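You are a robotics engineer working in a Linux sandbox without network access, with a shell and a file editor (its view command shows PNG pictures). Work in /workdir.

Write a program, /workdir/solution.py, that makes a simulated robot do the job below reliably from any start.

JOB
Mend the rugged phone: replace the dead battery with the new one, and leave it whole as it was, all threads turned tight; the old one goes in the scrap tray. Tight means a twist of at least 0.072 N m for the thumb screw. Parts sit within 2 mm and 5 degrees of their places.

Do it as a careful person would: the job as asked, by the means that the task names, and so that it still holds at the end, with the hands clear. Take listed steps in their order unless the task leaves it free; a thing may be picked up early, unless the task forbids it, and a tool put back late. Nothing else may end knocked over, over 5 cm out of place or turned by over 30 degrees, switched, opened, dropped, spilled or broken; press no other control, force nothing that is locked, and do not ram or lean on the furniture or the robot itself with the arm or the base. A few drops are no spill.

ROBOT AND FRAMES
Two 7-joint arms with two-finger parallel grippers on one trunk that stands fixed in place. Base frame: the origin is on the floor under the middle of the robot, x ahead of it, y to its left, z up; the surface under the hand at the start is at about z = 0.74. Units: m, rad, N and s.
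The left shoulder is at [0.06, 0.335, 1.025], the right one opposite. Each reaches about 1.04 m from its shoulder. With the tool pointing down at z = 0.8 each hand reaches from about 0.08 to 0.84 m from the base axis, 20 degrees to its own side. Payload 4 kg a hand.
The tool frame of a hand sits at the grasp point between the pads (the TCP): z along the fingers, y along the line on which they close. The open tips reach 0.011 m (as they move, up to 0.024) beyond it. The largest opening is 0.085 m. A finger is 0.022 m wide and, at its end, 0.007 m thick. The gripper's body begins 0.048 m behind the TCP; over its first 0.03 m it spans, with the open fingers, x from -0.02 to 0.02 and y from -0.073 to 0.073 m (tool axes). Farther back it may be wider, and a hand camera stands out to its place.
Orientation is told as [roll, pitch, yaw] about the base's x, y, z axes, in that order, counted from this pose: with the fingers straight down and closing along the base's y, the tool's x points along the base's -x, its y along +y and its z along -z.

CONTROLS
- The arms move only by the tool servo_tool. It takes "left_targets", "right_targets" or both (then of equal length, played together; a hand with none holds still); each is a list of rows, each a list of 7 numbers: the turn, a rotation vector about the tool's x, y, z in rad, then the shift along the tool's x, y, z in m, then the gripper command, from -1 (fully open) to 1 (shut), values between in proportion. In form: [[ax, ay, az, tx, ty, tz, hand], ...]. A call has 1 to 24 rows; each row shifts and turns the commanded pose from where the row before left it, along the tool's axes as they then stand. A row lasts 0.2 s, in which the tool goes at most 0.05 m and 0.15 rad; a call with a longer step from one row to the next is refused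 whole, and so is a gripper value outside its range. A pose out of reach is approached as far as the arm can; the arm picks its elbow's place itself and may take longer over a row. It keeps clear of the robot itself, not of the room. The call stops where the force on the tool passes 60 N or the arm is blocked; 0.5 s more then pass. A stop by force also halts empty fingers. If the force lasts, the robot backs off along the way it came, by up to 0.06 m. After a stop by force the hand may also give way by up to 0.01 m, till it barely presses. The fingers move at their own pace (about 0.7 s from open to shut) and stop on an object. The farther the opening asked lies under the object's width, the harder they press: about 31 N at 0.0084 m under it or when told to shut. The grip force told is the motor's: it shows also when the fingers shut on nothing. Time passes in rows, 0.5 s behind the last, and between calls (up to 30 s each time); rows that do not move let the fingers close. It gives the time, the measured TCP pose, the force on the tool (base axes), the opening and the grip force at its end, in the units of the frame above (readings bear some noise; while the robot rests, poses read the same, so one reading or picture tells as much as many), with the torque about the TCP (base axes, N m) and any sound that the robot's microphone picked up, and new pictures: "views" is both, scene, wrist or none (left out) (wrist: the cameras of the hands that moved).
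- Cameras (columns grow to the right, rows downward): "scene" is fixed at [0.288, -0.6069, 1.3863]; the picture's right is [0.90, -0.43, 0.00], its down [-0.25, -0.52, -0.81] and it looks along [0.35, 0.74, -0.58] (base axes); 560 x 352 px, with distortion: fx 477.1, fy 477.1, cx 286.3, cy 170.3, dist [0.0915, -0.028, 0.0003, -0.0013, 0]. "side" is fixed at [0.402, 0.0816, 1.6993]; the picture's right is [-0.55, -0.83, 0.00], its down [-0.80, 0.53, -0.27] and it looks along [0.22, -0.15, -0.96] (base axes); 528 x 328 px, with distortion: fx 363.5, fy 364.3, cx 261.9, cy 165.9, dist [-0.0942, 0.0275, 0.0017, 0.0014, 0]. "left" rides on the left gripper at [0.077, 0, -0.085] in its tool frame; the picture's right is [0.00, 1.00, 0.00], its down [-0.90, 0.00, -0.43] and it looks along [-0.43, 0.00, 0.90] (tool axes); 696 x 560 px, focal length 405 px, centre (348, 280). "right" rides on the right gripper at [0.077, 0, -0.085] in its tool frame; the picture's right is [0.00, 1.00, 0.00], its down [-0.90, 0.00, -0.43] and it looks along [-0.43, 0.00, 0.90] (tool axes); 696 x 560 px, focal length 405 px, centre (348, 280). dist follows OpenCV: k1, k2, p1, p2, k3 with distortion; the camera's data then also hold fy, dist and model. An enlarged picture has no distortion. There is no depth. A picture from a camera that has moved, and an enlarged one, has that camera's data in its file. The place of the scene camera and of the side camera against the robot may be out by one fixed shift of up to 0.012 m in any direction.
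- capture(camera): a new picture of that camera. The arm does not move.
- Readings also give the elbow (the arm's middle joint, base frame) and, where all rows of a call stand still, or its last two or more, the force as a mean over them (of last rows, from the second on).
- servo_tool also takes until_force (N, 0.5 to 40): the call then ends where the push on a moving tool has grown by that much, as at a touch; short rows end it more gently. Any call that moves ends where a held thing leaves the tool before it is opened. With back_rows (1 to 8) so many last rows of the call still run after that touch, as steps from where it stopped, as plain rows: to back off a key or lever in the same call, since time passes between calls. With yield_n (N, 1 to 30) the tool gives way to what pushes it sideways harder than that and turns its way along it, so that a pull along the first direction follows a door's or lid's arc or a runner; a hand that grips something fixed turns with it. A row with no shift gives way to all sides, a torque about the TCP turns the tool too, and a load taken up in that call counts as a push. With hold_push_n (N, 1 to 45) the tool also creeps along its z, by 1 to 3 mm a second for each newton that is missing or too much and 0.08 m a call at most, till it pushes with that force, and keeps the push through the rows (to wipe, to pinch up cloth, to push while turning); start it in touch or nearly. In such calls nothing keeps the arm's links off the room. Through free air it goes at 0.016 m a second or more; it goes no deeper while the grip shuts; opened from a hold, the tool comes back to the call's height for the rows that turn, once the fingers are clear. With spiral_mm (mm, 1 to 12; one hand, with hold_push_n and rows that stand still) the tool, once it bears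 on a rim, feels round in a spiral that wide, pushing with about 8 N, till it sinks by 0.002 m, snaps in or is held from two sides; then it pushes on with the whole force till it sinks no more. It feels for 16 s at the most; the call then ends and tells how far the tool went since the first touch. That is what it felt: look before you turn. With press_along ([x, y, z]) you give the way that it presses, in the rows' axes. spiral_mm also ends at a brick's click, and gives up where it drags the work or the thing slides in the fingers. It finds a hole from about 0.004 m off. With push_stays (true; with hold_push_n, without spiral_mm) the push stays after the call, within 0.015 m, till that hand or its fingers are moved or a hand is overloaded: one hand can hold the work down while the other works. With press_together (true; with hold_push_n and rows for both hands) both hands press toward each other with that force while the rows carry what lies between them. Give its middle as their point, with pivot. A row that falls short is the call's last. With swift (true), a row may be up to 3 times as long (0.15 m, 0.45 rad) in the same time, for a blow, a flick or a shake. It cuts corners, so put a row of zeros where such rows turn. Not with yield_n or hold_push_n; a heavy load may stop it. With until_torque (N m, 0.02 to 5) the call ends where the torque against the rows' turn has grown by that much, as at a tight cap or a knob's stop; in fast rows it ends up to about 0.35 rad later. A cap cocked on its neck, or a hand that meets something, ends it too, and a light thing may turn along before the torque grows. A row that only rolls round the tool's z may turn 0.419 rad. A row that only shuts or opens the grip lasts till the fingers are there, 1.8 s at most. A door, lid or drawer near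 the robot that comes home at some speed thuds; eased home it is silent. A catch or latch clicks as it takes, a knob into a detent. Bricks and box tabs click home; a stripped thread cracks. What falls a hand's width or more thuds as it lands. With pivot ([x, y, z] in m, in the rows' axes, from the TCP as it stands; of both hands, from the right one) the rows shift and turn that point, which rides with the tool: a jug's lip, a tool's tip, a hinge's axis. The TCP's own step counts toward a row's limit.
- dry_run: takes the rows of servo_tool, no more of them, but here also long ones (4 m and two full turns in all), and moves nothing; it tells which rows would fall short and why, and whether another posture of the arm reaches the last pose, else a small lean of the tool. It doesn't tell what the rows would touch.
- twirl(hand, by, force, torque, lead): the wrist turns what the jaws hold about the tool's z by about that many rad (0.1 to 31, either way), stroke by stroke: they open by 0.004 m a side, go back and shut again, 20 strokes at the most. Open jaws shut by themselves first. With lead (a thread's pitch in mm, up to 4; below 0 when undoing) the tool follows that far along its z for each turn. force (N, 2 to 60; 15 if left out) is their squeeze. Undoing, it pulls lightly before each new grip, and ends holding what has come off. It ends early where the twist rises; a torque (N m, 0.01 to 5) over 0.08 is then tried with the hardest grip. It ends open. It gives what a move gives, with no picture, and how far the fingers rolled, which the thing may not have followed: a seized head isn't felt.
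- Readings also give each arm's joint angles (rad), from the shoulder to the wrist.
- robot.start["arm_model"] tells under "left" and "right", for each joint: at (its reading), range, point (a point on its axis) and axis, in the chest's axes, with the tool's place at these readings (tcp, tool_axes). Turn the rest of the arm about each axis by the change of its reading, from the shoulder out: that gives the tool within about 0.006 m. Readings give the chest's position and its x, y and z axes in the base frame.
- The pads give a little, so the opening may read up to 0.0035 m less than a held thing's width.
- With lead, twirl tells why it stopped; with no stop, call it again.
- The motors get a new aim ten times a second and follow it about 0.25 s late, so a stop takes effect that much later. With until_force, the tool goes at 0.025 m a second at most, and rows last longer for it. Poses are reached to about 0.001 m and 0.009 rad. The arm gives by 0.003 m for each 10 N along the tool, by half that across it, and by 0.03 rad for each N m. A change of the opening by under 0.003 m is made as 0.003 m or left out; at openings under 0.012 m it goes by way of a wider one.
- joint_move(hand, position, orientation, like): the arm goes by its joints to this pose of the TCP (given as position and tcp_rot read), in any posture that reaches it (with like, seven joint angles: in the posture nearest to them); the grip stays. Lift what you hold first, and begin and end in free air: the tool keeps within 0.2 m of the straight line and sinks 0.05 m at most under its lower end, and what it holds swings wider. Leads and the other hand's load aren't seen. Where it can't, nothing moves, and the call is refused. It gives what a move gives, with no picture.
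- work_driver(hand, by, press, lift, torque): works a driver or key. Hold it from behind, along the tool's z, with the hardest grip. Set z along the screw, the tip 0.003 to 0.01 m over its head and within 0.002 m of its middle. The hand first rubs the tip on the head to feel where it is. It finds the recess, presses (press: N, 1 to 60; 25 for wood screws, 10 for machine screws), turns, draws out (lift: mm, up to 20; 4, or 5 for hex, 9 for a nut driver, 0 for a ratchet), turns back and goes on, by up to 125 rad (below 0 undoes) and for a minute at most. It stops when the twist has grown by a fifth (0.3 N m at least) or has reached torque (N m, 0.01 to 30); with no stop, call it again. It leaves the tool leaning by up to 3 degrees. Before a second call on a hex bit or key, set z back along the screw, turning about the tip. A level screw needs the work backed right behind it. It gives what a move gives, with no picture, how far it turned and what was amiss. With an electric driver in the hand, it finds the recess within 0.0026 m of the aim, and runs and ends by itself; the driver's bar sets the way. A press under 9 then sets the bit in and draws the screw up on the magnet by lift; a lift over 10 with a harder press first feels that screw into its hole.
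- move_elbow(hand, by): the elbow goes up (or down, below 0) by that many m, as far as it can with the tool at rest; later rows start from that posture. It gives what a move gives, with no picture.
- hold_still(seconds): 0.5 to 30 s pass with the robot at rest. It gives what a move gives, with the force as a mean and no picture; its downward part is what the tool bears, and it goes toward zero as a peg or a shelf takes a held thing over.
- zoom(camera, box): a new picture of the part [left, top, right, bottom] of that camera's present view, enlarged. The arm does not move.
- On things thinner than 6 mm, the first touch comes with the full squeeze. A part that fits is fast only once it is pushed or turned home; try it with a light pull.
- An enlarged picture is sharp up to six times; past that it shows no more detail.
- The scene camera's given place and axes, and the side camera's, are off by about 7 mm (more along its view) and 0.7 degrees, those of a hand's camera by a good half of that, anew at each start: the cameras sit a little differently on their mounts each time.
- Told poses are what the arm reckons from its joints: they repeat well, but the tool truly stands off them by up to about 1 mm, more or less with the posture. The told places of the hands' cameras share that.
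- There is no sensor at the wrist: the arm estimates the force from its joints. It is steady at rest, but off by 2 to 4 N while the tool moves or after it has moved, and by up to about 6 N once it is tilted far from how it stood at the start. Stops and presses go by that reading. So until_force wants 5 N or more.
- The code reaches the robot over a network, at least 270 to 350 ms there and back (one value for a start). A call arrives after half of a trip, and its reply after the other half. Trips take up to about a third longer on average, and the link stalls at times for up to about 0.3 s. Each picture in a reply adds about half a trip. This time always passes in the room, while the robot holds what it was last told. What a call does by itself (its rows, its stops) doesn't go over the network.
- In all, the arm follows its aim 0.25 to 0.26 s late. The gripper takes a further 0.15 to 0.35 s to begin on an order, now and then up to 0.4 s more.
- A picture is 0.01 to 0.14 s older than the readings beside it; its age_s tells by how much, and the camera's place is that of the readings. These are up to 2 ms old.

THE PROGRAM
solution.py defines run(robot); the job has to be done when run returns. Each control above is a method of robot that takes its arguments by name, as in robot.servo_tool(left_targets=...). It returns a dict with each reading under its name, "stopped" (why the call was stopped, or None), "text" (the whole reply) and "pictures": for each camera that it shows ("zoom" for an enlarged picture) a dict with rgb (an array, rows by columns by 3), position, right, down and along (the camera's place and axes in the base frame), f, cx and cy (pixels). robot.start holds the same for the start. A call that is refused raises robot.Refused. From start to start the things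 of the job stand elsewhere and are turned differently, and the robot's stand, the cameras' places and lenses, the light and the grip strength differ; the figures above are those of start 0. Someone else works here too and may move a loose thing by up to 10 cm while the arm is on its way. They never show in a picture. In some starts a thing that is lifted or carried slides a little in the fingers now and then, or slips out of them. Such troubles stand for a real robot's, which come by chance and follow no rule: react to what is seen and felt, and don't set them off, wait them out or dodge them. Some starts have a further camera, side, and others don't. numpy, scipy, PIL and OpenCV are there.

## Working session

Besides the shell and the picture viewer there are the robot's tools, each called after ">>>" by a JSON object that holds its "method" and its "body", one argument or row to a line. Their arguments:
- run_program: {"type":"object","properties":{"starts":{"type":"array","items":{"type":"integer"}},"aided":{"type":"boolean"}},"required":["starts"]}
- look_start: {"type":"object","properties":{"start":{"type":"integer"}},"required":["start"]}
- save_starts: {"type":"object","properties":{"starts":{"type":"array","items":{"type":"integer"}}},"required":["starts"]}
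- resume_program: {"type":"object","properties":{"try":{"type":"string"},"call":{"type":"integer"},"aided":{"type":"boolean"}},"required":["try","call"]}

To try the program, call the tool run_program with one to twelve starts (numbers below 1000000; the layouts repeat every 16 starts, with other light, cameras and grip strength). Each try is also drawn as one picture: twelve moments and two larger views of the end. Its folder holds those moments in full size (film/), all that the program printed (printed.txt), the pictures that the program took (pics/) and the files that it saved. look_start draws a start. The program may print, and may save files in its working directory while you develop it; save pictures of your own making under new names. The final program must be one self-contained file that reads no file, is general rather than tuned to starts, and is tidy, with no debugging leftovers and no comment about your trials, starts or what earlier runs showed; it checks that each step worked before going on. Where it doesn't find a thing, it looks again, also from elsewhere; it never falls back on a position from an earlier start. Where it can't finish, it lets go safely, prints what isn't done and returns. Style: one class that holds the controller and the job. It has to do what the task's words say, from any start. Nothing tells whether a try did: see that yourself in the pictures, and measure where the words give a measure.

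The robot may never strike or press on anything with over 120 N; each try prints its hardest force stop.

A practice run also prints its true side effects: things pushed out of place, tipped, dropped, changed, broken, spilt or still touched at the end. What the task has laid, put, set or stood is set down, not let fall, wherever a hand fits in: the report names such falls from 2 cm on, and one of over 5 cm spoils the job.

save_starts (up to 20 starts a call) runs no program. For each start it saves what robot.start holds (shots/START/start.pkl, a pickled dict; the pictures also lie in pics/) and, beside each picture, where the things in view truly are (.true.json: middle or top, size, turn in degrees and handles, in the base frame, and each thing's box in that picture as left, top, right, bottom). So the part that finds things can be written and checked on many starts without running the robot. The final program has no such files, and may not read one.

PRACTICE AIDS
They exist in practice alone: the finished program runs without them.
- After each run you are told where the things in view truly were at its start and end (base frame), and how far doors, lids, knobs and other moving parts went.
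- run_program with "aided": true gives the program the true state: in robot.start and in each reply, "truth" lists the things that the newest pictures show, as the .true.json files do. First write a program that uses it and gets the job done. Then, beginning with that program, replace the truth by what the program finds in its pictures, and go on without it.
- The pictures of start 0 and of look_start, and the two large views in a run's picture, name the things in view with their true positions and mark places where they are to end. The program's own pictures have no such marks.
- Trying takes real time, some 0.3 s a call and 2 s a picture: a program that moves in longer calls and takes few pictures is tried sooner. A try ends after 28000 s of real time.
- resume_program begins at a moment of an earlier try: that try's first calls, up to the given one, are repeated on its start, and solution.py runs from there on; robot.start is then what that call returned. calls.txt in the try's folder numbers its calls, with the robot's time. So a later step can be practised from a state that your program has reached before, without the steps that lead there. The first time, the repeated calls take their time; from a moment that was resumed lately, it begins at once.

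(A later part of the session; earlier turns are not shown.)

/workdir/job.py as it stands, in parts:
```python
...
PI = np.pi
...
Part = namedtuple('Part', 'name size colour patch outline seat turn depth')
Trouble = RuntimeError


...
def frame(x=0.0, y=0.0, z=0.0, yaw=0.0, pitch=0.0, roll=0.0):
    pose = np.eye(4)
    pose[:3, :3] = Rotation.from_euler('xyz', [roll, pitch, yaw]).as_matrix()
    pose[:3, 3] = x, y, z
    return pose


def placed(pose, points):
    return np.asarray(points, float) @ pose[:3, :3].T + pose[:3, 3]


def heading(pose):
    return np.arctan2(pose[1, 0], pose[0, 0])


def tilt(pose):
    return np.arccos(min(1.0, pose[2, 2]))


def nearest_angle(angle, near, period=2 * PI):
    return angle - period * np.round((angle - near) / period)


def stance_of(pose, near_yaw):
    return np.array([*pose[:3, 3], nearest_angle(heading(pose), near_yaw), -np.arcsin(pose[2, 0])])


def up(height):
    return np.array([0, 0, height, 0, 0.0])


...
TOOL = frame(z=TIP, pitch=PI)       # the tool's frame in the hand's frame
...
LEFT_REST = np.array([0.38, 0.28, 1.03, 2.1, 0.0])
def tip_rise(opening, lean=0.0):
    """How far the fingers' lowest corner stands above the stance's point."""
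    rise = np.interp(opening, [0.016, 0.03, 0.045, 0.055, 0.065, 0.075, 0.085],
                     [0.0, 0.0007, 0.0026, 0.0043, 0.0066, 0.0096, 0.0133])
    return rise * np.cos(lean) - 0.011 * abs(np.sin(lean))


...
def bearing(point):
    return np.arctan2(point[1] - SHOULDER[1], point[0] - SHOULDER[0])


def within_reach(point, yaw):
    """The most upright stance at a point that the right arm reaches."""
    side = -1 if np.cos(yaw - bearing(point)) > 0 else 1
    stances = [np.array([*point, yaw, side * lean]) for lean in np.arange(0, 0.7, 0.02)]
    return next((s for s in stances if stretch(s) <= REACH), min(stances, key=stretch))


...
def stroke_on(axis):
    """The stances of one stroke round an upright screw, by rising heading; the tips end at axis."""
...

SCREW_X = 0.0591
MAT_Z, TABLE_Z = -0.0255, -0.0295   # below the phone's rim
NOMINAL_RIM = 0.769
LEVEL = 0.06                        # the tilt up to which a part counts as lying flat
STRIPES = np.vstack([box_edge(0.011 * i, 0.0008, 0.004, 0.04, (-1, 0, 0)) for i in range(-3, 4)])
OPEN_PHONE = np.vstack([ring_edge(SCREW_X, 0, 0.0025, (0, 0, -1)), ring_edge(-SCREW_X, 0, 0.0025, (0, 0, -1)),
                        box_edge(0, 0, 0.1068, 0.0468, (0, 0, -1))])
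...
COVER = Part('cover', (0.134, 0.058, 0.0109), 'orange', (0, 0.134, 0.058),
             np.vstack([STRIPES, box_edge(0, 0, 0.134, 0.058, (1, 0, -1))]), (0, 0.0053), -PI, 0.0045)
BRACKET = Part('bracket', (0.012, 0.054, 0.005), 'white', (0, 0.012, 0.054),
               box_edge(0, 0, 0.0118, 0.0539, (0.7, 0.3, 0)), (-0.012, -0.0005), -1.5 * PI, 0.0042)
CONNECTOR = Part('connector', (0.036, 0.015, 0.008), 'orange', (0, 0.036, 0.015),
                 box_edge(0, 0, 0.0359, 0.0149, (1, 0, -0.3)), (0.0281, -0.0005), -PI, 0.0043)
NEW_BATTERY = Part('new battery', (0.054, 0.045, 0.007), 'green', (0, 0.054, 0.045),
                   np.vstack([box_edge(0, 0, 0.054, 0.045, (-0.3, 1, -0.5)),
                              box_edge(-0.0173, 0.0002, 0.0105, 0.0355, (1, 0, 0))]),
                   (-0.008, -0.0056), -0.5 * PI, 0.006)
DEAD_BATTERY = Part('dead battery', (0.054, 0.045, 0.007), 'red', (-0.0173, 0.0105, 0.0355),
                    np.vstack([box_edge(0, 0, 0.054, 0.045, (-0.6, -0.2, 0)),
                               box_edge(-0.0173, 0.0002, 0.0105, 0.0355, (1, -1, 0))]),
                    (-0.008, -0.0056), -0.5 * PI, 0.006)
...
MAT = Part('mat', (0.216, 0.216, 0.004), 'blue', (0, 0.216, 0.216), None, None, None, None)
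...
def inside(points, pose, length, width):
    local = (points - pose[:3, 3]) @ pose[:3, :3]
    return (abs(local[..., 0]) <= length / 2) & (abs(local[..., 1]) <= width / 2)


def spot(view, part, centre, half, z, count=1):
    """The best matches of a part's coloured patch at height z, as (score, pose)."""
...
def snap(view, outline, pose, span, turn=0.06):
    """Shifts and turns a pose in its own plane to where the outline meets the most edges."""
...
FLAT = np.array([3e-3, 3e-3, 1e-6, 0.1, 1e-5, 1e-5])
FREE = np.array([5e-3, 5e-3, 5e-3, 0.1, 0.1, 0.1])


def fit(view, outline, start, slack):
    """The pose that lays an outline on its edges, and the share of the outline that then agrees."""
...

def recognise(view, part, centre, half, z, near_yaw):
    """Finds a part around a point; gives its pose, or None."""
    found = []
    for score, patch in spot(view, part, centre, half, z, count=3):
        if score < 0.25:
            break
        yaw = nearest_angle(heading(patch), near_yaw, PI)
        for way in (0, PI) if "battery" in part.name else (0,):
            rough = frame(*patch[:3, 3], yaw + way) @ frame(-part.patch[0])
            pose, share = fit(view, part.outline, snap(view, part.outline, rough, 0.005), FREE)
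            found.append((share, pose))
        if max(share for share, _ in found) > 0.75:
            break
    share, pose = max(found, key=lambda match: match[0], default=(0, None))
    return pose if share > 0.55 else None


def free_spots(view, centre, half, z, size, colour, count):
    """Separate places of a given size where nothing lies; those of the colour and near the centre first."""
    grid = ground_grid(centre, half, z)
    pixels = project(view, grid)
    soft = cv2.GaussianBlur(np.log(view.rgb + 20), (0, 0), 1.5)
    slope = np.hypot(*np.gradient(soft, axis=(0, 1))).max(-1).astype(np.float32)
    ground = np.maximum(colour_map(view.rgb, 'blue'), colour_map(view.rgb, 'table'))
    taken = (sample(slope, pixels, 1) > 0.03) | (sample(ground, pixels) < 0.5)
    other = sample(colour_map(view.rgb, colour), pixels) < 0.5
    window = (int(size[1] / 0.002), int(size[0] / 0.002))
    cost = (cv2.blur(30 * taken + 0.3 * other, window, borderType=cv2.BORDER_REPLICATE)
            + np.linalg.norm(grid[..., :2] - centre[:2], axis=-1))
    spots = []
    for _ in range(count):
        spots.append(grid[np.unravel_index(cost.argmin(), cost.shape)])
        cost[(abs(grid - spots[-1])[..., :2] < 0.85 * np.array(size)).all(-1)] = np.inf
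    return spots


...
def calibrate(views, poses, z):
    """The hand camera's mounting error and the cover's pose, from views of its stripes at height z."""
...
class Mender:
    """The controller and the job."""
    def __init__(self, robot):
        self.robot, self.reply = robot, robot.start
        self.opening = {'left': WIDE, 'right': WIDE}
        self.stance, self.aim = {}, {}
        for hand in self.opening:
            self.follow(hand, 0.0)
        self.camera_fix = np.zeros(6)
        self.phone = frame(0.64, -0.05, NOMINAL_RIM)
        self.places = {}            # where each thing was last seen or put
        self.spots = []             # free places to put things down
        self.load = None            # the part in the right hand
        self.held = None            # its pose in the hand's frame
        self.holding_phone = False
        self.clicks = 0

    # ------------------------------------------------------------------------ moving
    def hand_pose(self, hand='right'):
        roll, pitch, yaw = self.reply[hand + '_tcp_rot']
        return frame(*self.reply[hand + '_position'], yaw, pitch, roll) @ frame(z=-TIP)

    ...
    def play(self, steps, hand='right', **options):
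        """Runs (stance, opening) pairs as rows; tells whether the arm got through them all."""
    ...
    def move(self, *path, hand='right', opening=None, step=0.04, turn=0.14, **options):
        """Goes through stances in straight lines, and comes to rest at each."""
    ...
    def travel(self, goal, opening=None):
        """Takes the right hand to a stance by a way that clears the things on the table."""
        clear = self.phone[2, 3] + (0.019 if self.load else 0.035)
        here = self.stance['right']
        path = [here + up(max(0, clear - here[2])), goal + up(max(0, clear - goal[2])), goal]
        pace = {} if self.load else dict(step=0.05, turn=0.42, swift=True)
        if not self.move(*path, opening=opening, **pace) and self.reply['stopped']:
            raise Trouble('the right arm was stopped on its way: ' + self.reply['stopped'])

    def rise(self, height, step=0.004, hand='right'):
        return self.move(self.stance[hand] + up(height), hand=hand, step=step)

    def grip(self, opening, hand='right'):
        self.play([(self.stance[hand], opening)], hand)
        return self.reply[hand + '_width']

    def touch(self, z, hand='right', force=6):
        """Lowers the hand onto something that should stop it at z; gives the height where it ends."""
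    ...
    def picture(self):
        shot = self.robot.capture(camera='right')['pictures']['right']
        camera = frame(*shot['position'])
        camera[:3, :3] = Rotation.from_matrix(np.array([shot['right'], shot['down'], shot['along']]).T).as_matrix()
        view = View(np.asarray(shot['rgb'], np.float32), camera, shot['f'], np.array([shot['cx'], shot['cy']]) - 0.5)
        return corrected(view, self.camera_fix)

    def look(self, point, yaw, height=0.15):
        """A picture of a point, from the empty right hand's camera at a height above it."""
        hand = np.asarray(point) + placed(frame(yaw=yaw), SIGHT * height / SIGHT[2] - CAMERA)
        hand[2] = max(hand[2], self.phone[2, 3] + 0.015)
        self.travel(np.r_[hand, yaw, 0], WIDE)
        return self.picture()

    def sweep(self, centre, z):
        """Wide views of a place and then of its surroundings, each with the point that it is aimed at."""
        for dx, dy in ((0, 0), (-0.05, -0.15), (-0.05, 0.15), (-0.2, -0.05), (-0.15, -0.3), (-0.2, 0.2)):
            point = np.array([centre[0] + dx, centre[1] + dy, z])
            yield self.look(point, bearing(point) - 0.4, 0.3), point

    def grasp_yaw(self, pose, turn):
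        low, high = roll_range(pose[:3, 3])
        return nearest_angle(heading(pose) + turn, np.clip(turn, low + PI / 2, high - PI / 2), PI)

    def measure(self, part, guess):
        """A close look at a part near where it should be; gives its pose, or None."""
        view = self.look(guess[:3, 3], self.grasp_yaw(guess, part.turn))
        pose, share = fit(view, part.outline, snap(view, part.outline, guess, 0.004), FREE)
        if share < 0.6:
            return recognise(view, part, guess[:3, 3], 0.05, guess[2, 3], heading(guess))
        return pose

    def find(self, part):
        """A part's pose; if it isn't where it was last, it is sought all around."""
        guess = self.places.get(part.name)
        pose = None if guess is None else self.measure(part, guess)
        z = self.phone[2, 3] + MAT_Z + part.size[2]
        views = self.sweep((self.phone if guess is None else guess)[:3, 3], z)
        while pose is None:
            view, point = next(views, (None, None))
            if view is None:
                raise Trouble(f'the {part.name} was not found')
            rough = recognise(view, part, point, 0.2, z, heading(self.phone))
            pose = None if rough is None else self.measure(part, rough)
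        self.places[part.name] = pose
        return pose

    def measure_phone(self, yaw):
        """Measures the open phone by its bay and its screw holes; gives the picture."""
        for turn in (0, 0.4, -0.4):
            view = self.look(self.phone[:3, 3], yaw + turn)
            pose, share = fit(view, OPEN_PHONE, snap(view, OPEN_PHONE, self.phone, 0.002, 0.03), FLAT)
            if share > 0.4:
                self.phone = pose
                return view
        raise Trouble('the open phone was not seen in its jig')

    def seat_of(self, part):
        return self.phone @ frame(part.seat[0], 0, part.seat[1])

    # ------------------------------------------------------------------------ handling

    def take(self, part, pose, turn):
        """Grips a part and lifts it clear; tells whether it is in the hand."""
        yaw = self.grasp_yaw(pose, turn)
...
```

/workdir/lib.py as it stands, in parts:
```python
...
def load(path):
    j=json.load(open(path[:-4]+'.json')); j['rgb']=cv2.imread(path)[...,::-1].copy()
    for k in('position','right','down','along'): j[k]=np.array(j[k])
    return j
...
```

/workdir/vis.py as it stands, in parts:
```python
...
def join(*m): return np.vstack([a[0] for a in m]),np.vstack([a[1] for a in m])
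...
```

```bash
cd /workdir && python3 - <<'EOF'
s=open('job.py').read()
s=s[:s.index("    def measure(self, part, guess):")]
s=s.replace("Trouble = RuntimeError\n",'''

class Trouble(Exception):
    """A step has not worked."""
''')
s=s.replace('''FREE = np.array([5e-3, 5e-3, 5e-3, 0.1, 0.1, 0.1])
''','''LYING = np.array([5e-3, 5e-3, 5e-3, 0.1, 1e-5, 1e-5])
FREE = np.array([5e-3, 5e-3, 5e-3, 0.1, 0.1, 0.1])
''')
a=s.index("def recognise("); b=s.index("def free_spots(")
s=s[:a]+'''def match(view, part, rough):
    """Fits a part from a rough pose: lying flat, unless a tilt explains the picture clearly better."""
    level = frame(*rough[:3, 3], heading(rough))
    flat = fit(view, part.outline, snap(view, part.outline, level, 0.005), LYING)
    tilted = max((fit(view, part.outline, start, FREE) for start in (flat[0], snap(view, part.outline, rough, 0.003, 0))),
                 key=lambda found: found[1])
    return tilted if tilted[1] > flat[1] + 0.1 else flat


def recognise(view, part, centre, half, z, near_yaw):
    """Finds a part around a point; gives its pose, or None."""
    found = []
    for score, patch in spot(view, part, centre, half, z, count=3):
        if score < 0.25:
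            break
        yaw = nearest_angle(heading(patch), near_yaw, PI)
        for way in (0, PI) if 'battery' in part.name else (0,):
            found.append(match(view, part, frame(*patch[:3, 3], yaw + way) @ frame(-part.patch[0])))
        if max(share for _, share in found) > 0.75:
            break
    pose, share = max(found, key=lambda fitted: fitted[1], default=(None, 0))
    return pose if share > 0.55 else None


'''+s[b:]
s=s.replace("""        self.held = None            # its pose in the hand's frame
""","""        self.held = None            # its pose in the hand's frame
        self.held_share = 0.0       # how much of its outline was seen there
""")
s=s.replace('''        if not self.move(*path, opening=opening, **pace) and self.reply['stopped']:
            raise Trouble('the right arm was stopped on its way: ' + self.reply['stopped'])
''','''        if not self.move(*path, opening=opening, **pace):
            raise Trouble('the right hand did not get through: ' + (self.reply['stopped'] or 'out of reach'))
''')
s+='''    def measure(self, part, guess):
        """A close look at a part near where it should be; gives its pose, or None."""
        view = self.look(guess[:3, 3], self.grasp_yaw(guess, part.turn))
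        pose, share = match(view, part, guess)
        return pose if share > 0.65 else recognise(view, part, guess[:3, 3], 0.05, guess[2, 3], heading(guess))

    def seek(self, part, centre):
        """Seeks a part on the table and on the phone."""
        self.free_phone()
        rim = self.phone[2, 3]
        for view, point in self.sweep(centre, rim + MAT_Z):
            for around, half, z in ((point, 0.2, rim + MAT_Z + part.size[2]), (self.phone[:3, 3], 0.12, rim + 0.004)):
                rough = recognise(view, part, around, half, z, heading(self.phone))
                pose = None if rough is None else self.measure(part, rough)
                if pose is not None:
                    return pose
        raise Trouble(f'the {part.name} was not found')

    def find(self, part):
        """A part's pose, by a close look where it was last or else by a search."""
        guess = self.places[part.name]
        pose = self.measure(part, guess)
        self.places[part.name] = self.seek(part, guess[:3, 3]) if pose is None else pose
        return self.places[part.name]

    def find_area(self, area, z):
        """The pose of the mat or the tray, from a view that is aimed at it."""
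        guess = self.places.get(area.name, self.phone)
        for view, point in self.sweep(guess[:3, 3], z):
            score, pose = spot(view, area, point, 0.25, z)[0]
            if score > 0.4 and np.linalg.norm(pose[:2, 3] - point[:2]) > 0.04:
                point = pose[:3, 3]
                score, pose = spot(self.look(point, bearing(point) - 0.4, 0.3), area, point, 0.1, z)[0]
            if score > 0.55:
                self.places[area.name] = pose
                return pose
        raise Trouble(f'the {area.name} was not found')

    def choose_spots(self, part):
        """Looks for free places for a part: on the mat, or for the cover on the table before it."""
        centre, size, colour = self.places[MAT.name][:3, 3], (0.07, 0.07), 'blue'
        if part is COVER:
            centre, size, colour = centre + [-0.19, 0.04, TABLE_Z - MAT_Z], (0.16, 0.11), 'table'
        view = self.look(centre, bearing(centre) - 0.4, 0.26)
        self.spots = free_spots(view, centre, 0.17, centre[2], size, colour, 3)

    def measure_phone(self, yaw):
        """Measures the open phone by its bay and its screw holes; gives the picture."""
        for turn in (0, 0.4, -0.4):
            view = self.look(self.phone[:3, 3], yaw + turn)
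            pose, share = fit(view, OPEN_PHONE, snap(view, OPEN_PHONE, self.phone, 0.002, 0.03), FLAT)
            if share > 0.45:
                self.phone = pose
                return view
        raise Trouble('the open phone was not seen in its jig')

    def seat_of(self, part):
        return self.phone @ frame(part.seat[0], 0, part.seat[1])

    def in_seat(self, part, pose, within=0.003):
        return np.linalg.norm(pose[:3, 3] - self.seat_of(part)[:3, 3]) < within and tilt(pose) < 2 * LEVEL

    def on_phone(self, pose):
        return inside(pose[:3, 3], self.phone, 0.2, 0.11)

    def see_load(self):
        """The held part's pose in the hand, if it is still level there, and the share of it that agrees."""
        pose, share = fit(self.picture(), self.load.outline, self.hand_pose() @ self.held, FLAT)
        return np.linalg.inv(self.hand_pose()) @ pose, share

    def check_load(self):
        held, share = self.see_load()
        if np.linalg.norm(held[:3, 3] - self.held[:3, 3]) > 0.0005 or share < self.held_share - 0.25:
            raise Trouble(f'the {self.load.name} has slipped in the fingers')

    # ------------------------------------------------------------------------ handling

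    def take(self, part, pose, turn):
        """Grips a part and lifts it a little; tells whether the fingers got hold of it."""
        yaw = self.grasp_yaw(pose, turn)
        width = part.size[1] if abs(np.cos(turn)) > 0.5 else part.size[0]
        opening, seated, flat = width + 0.009, self.in_seat(part, pose), tilt(pose) < LEVEL
        if flat or seated:
            pose = frame(*pose[:2, 3], (self.seat_of(part) if seated else pose)[2, 3], heading(pose))
            lean = max((within_reach([*place[:2, 3], self.phone[2, 3] + 0.02], yaw)[4]
                        for place in (pose, self.seat_of(part))), key=abs)
        else:
            lean = stance_of(pose @ frame(yaw=yaw - heading(pose)), yaw)[4]
        top = np.r_[pose[:3, 3], yaw, lean]
        self.travel(top + up(0.007 - tip_rise(opening, lean)), opening)
        floor = self.touch(top[2] - part.size[2] - tip_rise(opening, lean)) + tip_rise(opening, lean)
        if flat and not seated and abs(floor + part.size[2] - top[2]) < 0.003:
            top[2] = pose[2, 3] = floor + part.size[2]
        tips = max(floor + 0.0007, top[2] - part.depth)
        if tips < top[2] - 0.0025:
            self.move(top + up(tips - top[2] - tip_rise(width, lean)), step=0.002)
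            if abs(self.grip(width - 0.009) - width) < 0.003:
                self.load, self.held = part, np.linalg.inv(self.hand_pose()) @ pose
                self.held[1, 3] = 0
                self.held, self.held_share = self.see_load()
                if not self.rise(0.008, 0.002):
                    raise Trouble(f'the {part.name} did not come along')
                return True
            self.grip(opening)
        self.rise(0.012)
        return False

    def fetch(self, part):
        """Takes a part by its proper sides; one that lies badly is first moved to a free place."""
        pose = self.find(part)
        if tilt(pose) > LEVEL or not self.take(part, pose, part.turn):
            self.choose_spots(part)
            turns = (part.turn,) if part is COVER else (part.turn + PI / 2, part.turn)
            if any(self.take(part, self.find(part), turn) for turn in turns):
                self.put_down()
            pose = self.find(part)
            if tilt(pose) > LEVEL or not self.take(part, pose, part.turn):
                raise Trouble(f'the {part.name} could not be gripped')
        if not self.on_phone(pose):
            self.spots = [pose[:3, 3] - [0, 0, part.size[2]]] + self.spots

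    def stance_for(self, pose):
        """The stance that brings the held part to a pose."""
        return stance_of(pose @ np.linalg.inv(self.held), -PI + 0.4)

    def carry_over(self, stance):
        self.travel(stance + up(self.phone[2, 3] + CARRY - stance[2]))

    def release(self):
        self.places[self.load.name] = self.hand_pose() @ self.held
        self.load = None
        self.grip(self.reply['right_width'] + 0.008)
        self.rise(0.012)

    def put_down(self):
        """Sets the held part down on the first of the chosen places that proves to be free."""
        for point in self.spots:
            stance = self.stance_for(frame(*point[:2], point[2] + self.load.size[2], heading(self.phone)))
            stance[3] = nearest_angle(stance[3], self.stance['right'][3], PI if self.on_phone(self.hand_pose()) else 2 * PI)
            self.carry_over(stance)
            self.move(stance + up(0.014))
            if self.touch(stance[2]) < stance[2] + 0.0055:
                break
        self.release()

    def push(self, force, hand='right', rows=5, **options):
        """Pushes straight down with a force."""
        down = -(frame(*self.stance[hand]) @ TOOL)[2, :3]
        return self.play([(self.stance[hand], self.opening[hand])] * rows, hand, hold_push_n=force,
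                         press_along=down.round(4).tolist(), **options)

    def stand_aside(self):
        if self.on_phone(self.hand_pose()):
            self.travel(np.r_[self.phone[:3, 3] + [-0.02, -0.17, 0.05], self.stance['right'][3], 0])

    def holding_path(self):
        """The left hand's way to the phone's rim: upright, leaning, and just above the rim."""
        yaw, lean = heading(self.phone) + 2.1, PI / 3
        tip = placed(self.phone, [-0.047, 0.031, 0]) - 0.011 * frame(yaw=yaw, pitch=lean)[:3, 0]
        return [np.r_[tip + [-0.07, 0.06, 0.16], yaw, 0], np.r_[tip + [-0.03, 0.03, 0.06], yaw, lean],
                np.r_[tip + [0, 0, 0.008], yaw, lean]]

    def hold_phone(self):
        """The left hand holds the phone down in its jig."""
        if self.holding_phone:
            return
        self.stand_aside()
        self.holding_phone = True
        path = self.holding_path()
        rim = path[-1][2] - 0.008
        if not self.move(*path, hand='left', opening=0.0) or abs(self.touch(rim, 'left') - rim) > 0.003:
            raise Trouble('the left hand did not find the rim of the phone')
        self.push(30, 'left', push_stays=True)

    def free_phone(self):
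        if self.holding_phone:
            self.stand_aside()
            self.rise(0.015, hand='left')
            self.move(*self.holding_path()[1::-1], LEFT_REST, hand='left')
            self.holding_phone = False

    # ------------------------------------------------------------------------ the screws

    def screw_stroke(self, side, rise):
        return stroke_on(placed(self.seat_of(COVER), [side * SCREW_X, 0, 0.0012 + rise]))

    def turn_screw(self, stances, **options):
        """Goes round to the first stance with open fingers, grips, and turns through the others."""
        lead = PITCH / (2 * PI)
        here = self.stance['right'][3]
        way = [stance for stance in stances if min(here, stances[0][3]) < stance[3] < max(here, stances[0][3])]
        way = way[::-1][::2 if stances[0][4] else 1] + [stances[0]] * 2
        self.play([(stance, 0.028) for stance in way], swift=True)
        self.play([(stances[0], 0.010)])
        if abs(self.reply['right_width'] - HEAD) > 0.003:
            raise Trouble('the fingers missed a screw')
        through = self.play([(stance + up(lead * (stance[3] - stances[0][3])), 0.010) for stance in stances[1:]], **options)
        turned = abs(self.stance['right'][3] - stances[0][3])
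        self.grip(0.028)
        return turned, through

    def reach_screw(self, side, rise):
        stances = self.screw_stroke(side, rise)
        middle = stances[len(stances) // 2]
        self.travel(middle + up(0.014), 0.028)
        if not self.move(middle, step=0.004, until_force=8) and self.stance['right'][2] > middle[2] + 0.002:
            self.rise(0.012)
            raise Trouble('the fingers met something beside a screw')

    def undo_screw(self, side, turns):
        goal = self.undone[side] + turns
        self.reach_screw(side, min(self.undone[side] * PITCH, THREAD))
        while self.undone[side] < goal:
            turned, through = self.turn_screw(self.screw_stroke(side, min(self.undone[side] * PITCH, THREAD)))
            self.undone[side] += turned / (2 * PI)
            if not through:
                raise Trouble('a screw could not be turned')
        self.rise(0.014)

    # ------------------------------------------------------------------------ the steps

    def survey(self):
        """Finds the phone, calibrates the hand's camera on the cover, and feels the cover's height."""
        self.move(LEFT_REST, hand='left', opening=0.0, step=0.05, turn=0.3, swift=True)
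        for view, point in self.sweep(self.phone[:3, 3], NOMINAL_RIM):
            cover = recognise(view, COVER, point, 0.2, NOMINAL_RIM + COVER.seat[1], 0)
            if cover is not None:
                break
        else:
            raise Trouble('the phone was not found')
        mat = spot(view, MAT, cover[:3, 3], 0.3, NOMINAL_RIM + MAT_Z)[0][1]
        views, poses = [], []
        for offset, yaw, height in ((-0.05, 0, 0.22), (0, 0, 0.15), (0, -0.5 * PI, 0.15), (0, -1.5 * PI, 0.15),
                                    (-0.03, -PI, 0.19), (0, -PI, 0.15)):
            views.append(self.look(cover[:3, 3] + [offset, offset, 0], yaw, height))
            cover, share = fit(views[-1], COVER.outline, snap(views[-1], COVER.outline, cover, 0.005), LYING)
            poses.append(fit(views[-1], STRIPES, cover, FREE)[0])
            if share < 0.5:
                raise Trouble('the cover was not seen clearly')
        stance = within_reach(cover[:3, 3] + [0, 0, 0.012], -PI)
        self.travel(stance, 0.0)
        top = self.touch(cover[2, 3] - tip_rise(0, stance[4])) + tip_rise(0, stance[4])
        self.rise(0.012)
        fix, cover, error = calibrate(views, poses, top)
        if error > 0.4:
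            raise Trouble('the views of the cover do not agree')
        self.camera_fix = self.camera_fix + fix
        self.phone = cover @ frame(z=-COVER.seat[1])
        mat[2, 3] = self.phone[2, 3] + MAT_Z
        self.places = {part.name: self.seat_of(part) for part in (COVER, BRACKET, CONNECTOR, DEAD_BATTERY)}
        self.places[MAT.name] = mat

    def undo_screws(self):
        for side in (1, -1):
            if self.undone[side] < TURNS:
                self.undo_screw(side, TURNS - self.undone[side])

    def remove(self, part):
        """Takes a part off the phone and lays it aside."""
        self.choose_spots(part)
        if part is not COVER:
            self.hold_phone()
        pose = self.find(part)
        if self.on_phone(pose):
            if not self.take(part, pose, part.turn):
                raise Trouble(f'the {part.name} could not be gripped')
            self.put_down()
            if self.on_phone(self.find(part)):
                raise Trouble(f'the {part.name} still lies on the phone')
'''
s=s.replace("""        self.clicks = 0
""","""        self.undone = {1: 0.0, -1: 0.0}   # turns, for the far and the near screw
        self.clicks = 0
""",1)
s=s.replace("SCREW_X = 0.0591\n","""SCREW_X, HEAD, PITCH, THREAD = 0.0591, 0.016, 0.0007, 0.0036
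TURNS = 6.2                         # that free a screw, with some to spare
CARRY = 0.019                       # of the fingertips over the phone's rim, with a part in the hand
""")
s=s.replace("(0.019 if self.load else 0.035)","(CARRY if self.load else 0.035)")
open('job.py','w').write(s)
EOF
cat > harness.py <<'EOF'
import numpy as np, pickle, json, functools, time, traceback, sys
import job
from job import *
np.set_printoptions(precision=4,suppress=True,linewidth=200)
LOG=[]
def log(*a):
    with open('log.txt','a') as f: f.write(' '.join(str(x) for x in a)+'\n')
def sp(T): return None if T is None else f'({T[0,3]:.4f},{T[1,3]:.4f},{T[2,3]:.4f})y{np.degrees(heading(T)):.1f}t{np.degrees(tilt(T)):.1f}'
def show(x):
    if isinstance(x,Part): return x.name
    if isinstance(x,View): return 'view'
    if isinstance(x,np.ndarray) and x.shape==(4,4): return sp(x)
    if isinstance(x,np.ndarray) and x.ndim>1: return f'arr{x.shape}'
    if isinstance(x,(float,np.floating)): return f'{x:.4f}'
    if isinstance(x,(list,tuple)): return '['+', '.join(show(i) for i in x[:4])+(' ..%d'%len(x) if len(x)>4 else '')+']'
    return str(x)
class Wrap:
    def __init__(s,robot,n=0): s.r=robot; s.start=robot.start; s.Refused=robot.Refused; s.n=n; s.m=None; s.tr=None
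    def __getattr__(s,name):
        def f(**k):
            r=getattr(s.r,name)(**k); s.n+=1
            if r.get('truth'): s.tr=r['truth']
            if name in('capture','zoom'): log(f'      [{s.n}] {name}'); return r
            h='left' if 'left_targets' in k or k.get('hand')=='left' else 'right'
            extra=[l[:130] for l in r['text'].split('\n') if not l.startswith(('left_','right_','chest','clock','stopped','right joints','left joints','stops so far'))]
            rows=k.get(h+'_targets',[]); o={a:b for a,b in k.items() if 'targets' not in a and a not in('swift','press_along')}
            e=(np.array(r[h+'_position'])-s.m.aim[h][:3,3])*1e3
            log(f"      [{s.n}] {h[0]}{len(rows)} {o or ''} t={r['clock']} p={r[h+'_position']} e={e.round(1)} r={r[h+'_tcp_rot']} F={r[h+'_wrist_force']} Tz={r[h+'_ft_torque'][2]} w={r[h+'_width']} g={r[h+'_gripper_force']}",('elb=%s j7=%s'%(r['left_elbow'],r['left_joint angles'][6]) if h=='left' else ''),(r['stopped'] or '')[:100],extra or '')
            return r
        return f
def trace(obj,name,method=True):
    f=getattr(obj,name)
    @functools.wraps(f)
    def g(*a,**k):
        args=', '.join(show(x) for x in (a[1:] if method else a))
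        if method and name not in('see_load','touch'): log(f'  >{name}({args})')
        t=time.process_time()
        r=f(*a,**k)
        if r is not None or not method: log(f'    {name}({args}) = {show(r)}'+('' if method else f' cpu{time.process_time()-t:.1f}'))
        return r
    setattr(obj,name,g)
SKIP={'hand_pose','follow','play','move','travel','rise','grip','picture','look','sweep','grasp_yaw','seat_of','in_seat','on_phone','stance_for','carry_over','holding_path','screw_stroke','stand_aside','steps','work'}
def instrument():
    for n,f in list(vars(Mender).items()):
        if callable(f) and not n.startswith('_') and n not in SKIP: trace(Mender,n)
    for n in('match','recognise','calibrate','free_spots','spot'): trace(job,n,False)
def save(m,tag):
    d={k:v for k,v in m.__dict__.items() if k not in('robot','reply')}
    d['load']=d['load'] and d['load'].name
    pickle.dump((m.robot.n,d),open(f'ck_{tag}.pkl','wb')); log(f'=== checkpoint {tag} call {m.robot.n} t={m.reply["clock"]}')
def begin(robot,ck=None):
    instrument(); w=Wrap(robot)
    m=Mender(w); w.m=m
    if ck:
        w.n,d=pickle.load(open(ck,'rb')); m.__dict__.update(d)
        m.load={p.name:p for p in(COVER,BRACKET,CONNECTOR,NEW_BATTERY,DEAD_BATTERY)}.get(d['load'])
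    return m
def truth(m,*names):
    for t in m.robot.tr or []:
        if any(n in t['name'] for n in names): log('    TRUTH',*[v for k,v in t.items() if k not in('box','size')])
EOF
cat > solution.py <<'EOF'
import sys; sys.path.insert(0,'/workdir')
from harness import *
def run(robot):
    m=begin(robot)
    m.survey(); save(m,'survey'); truth(m,'cover','thumb','phone')
    m.undo_screws(); m.picture(); save(m,'undone'); truth(m,'cover','thumb','phone')
    m.remove(COVER); m.picture(); save(m,'cover'); truth(m,'cover','thumb','phone')
    m.measure_phone(-PI)
    m.remove(BRACKET); m.picture(); save(m,'bracket'); truth(m,'bracket','phone')
    m.remove(CONNECTOR); m.free_phone(); save(m,'connector'); truth(m,'conn','phone')
EOF
python3 -c "
from job import *
for p in [(0.678,-0.02),(0.678,0.03),(0.728,-0.02),(0.728,0.03),(0.778,-0.07),(0.56,-0.12),(0.66,-0.07)]:
    s=stroke_on(np.array([*p,0.776])); print(p,len(s),s[0][3:],s[-1][3:])
"
```

```text
(0.678, -0.02) 15 [-5.2786156  0.       ] [0.3073844 0.       ]
(0.678, 0.03) 19 [-3.8935099  0.2      ] [-1.2475099  0.2      ]
(0.728, -0.02) 15 [-3.69236468  0.2       ] [-1.63436468  0.2       ]
(0.728, 0.03) 15 [-3.63291937  0.4       ] [-1.57491937  0.4       ]
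(0.778, -0.07) 15 [-3.77942885  0.45      ] [-1.72142885  0.45      ]
(0.56, -0.12) 15 [-5.34390194  0.        ] [0.24209806 0.        ]
(0.66, -0.07) 15 [-5.33409765  0.        ] [0.25190235 0.        ]
```

>>> {"method": "run_program", "body": {
  "starts": [1,4],
  "aided": true
}}

```text
start 1: the program crashed; ended at 313 s after 106 calls; force stops 0; side effects: none; picture: runs/025_start1/film.png
truly, at the start (base frame, m): new battery middle [0.627, -0.194, 0.747], turned -125.0 degrees; back cover middle [0.619, -0.02, 0.769], turned -90.0 degrees; thumb screw middle [0.56, -0.02, 0.775], turned -90.0 degrees; thumb screw middle [0.678, -0.02, 0.775], turned -90.0 degrees; fix scrap top [0.618, 0.17, 0.744], turned -90.0 degrees; scrap tray middle [0.618, 0.17, 0.755], turned -90.0 degrees; rugged phone middle [0.628, -0.02, 0.762], turned -90.0 degrees; leaflet middle [0.846, -0.051, 0.873], turned -84.0 degrees
truly, at the end (base frame, m): new battery middle [0.627, -0.194, 0.747], turned -125.0 degrees; back cover middle [0.445, -0.188, 0.745], turned -90.0 degrees; battery connector middle [0.647, -0.021, 0.765], turned -90.0 degrees; battery bracket middle [0.607, -0.021, 0.767], turned -90.0 degrees; thumb screw middle [0.386, -0.187, 0.751], turned -23.0 degrees; thumb screw middle [0.504, -0.187, 0.751], turned -18.0 degrees; dead battery middle [0.612, -0.021, 0.76], turned -90.0 degrees; fix scrap top [0.618, 0.17, 0.744], turned -90.0 degrees; rugged phone middle [0.628, -0.021, 0.762], turned -90.0 degrees; scrap tray middle [0.618, 0.17, 0.755], turned -90.0 degrees; leaflet middle [0.846, -0.051, 0.873], turned -84.0 degrees
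Traceback (most recent call last):
  File "solution.py", line 9, in run
    m.remove(BRACKET); m.picture(); save(m,'bracket'); truth(m,'bracket','phone')
    ~~~~~~~~^^^^^^^^^
  File "/workdir/harness.py", line 38, in g
    r=f(*a,**k)
  File "/workdir/job.py", line 742, in remove
    self.hold_phone()
    ~~~~~~~~~~~~~~~^^
  File "/workdir/harness.py", line 38, in g
    r=f(*a,**k)
  File "/workdir/job.py", line 652, in hold_phone
    raise Trouble('the left hand did not find the rim of the phone')
job.Trouble: the left hand did not find the rim of the phone

start 4: the program crashed; ended at 388 s after 137 calls; force stops 0; side effects: none; picture: runs/025_start4/film.png
truly, at the start (base frame, m): new battery middle [0.747, -0.286, 0.747], turned -65.0 degrees; back cover middle [0.719, -0.07, 0.769], turned -90.0 degrees; thumb screw middle [0.66, -0.07, 0.775], turned -90.0 degrees; thumb screw middle [0.778, -0.07, 0.775], turned -90.0 degrees; fix scrap top [0.718, 0.12, 0.744], turned -90.0 degrees; rugged phone middle [0.728, -0.07, 0.762], turned -90.0 degrees; scrap tray middle [0.718, 0.12, 0.755], turned -90.0 degrees
truly, at the end (base frame, m): new battery middle [0.747, -0.286, 0.747], turned -65.0 degrees; back cover middle [0.72, -0.07, 0.769], turned -90.0 degrees; thumb screw middle [0.661, -0.071, 0.778], turned -44.0 degrees; thumb screw middle [0.779, -0.07, 0.778], turned 122.0 degrees; fix scrap top [0.718, 0.12, 0.744], turned -90.0 degrees; rugged phone middle [0.729, -0.07, 0.762], turned -90.0 degrees; scrap tray middle [0.718, 0.12, 0.755], turned -90.0 degrees; leaflet middle [0.943, -0.01, 0.873], turned -89.0 degrees
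Traceback (most recent call last):
  File "solution.py", line 7, in run
    m.remove(COVER); m.picture(); save(m,'cover'); truth(m,'cover','thumb','phone')
    ~~~~~~~~^^^^^^^
  File "/workdir/harness.py", line 38, in g
    r=f(*a,**k)
  File "/workdir/job.py", line 746, in remove
    raise Trouble(f'the {part.name} could not be gripped')
job.Trouble: the cover could not be gripped
```

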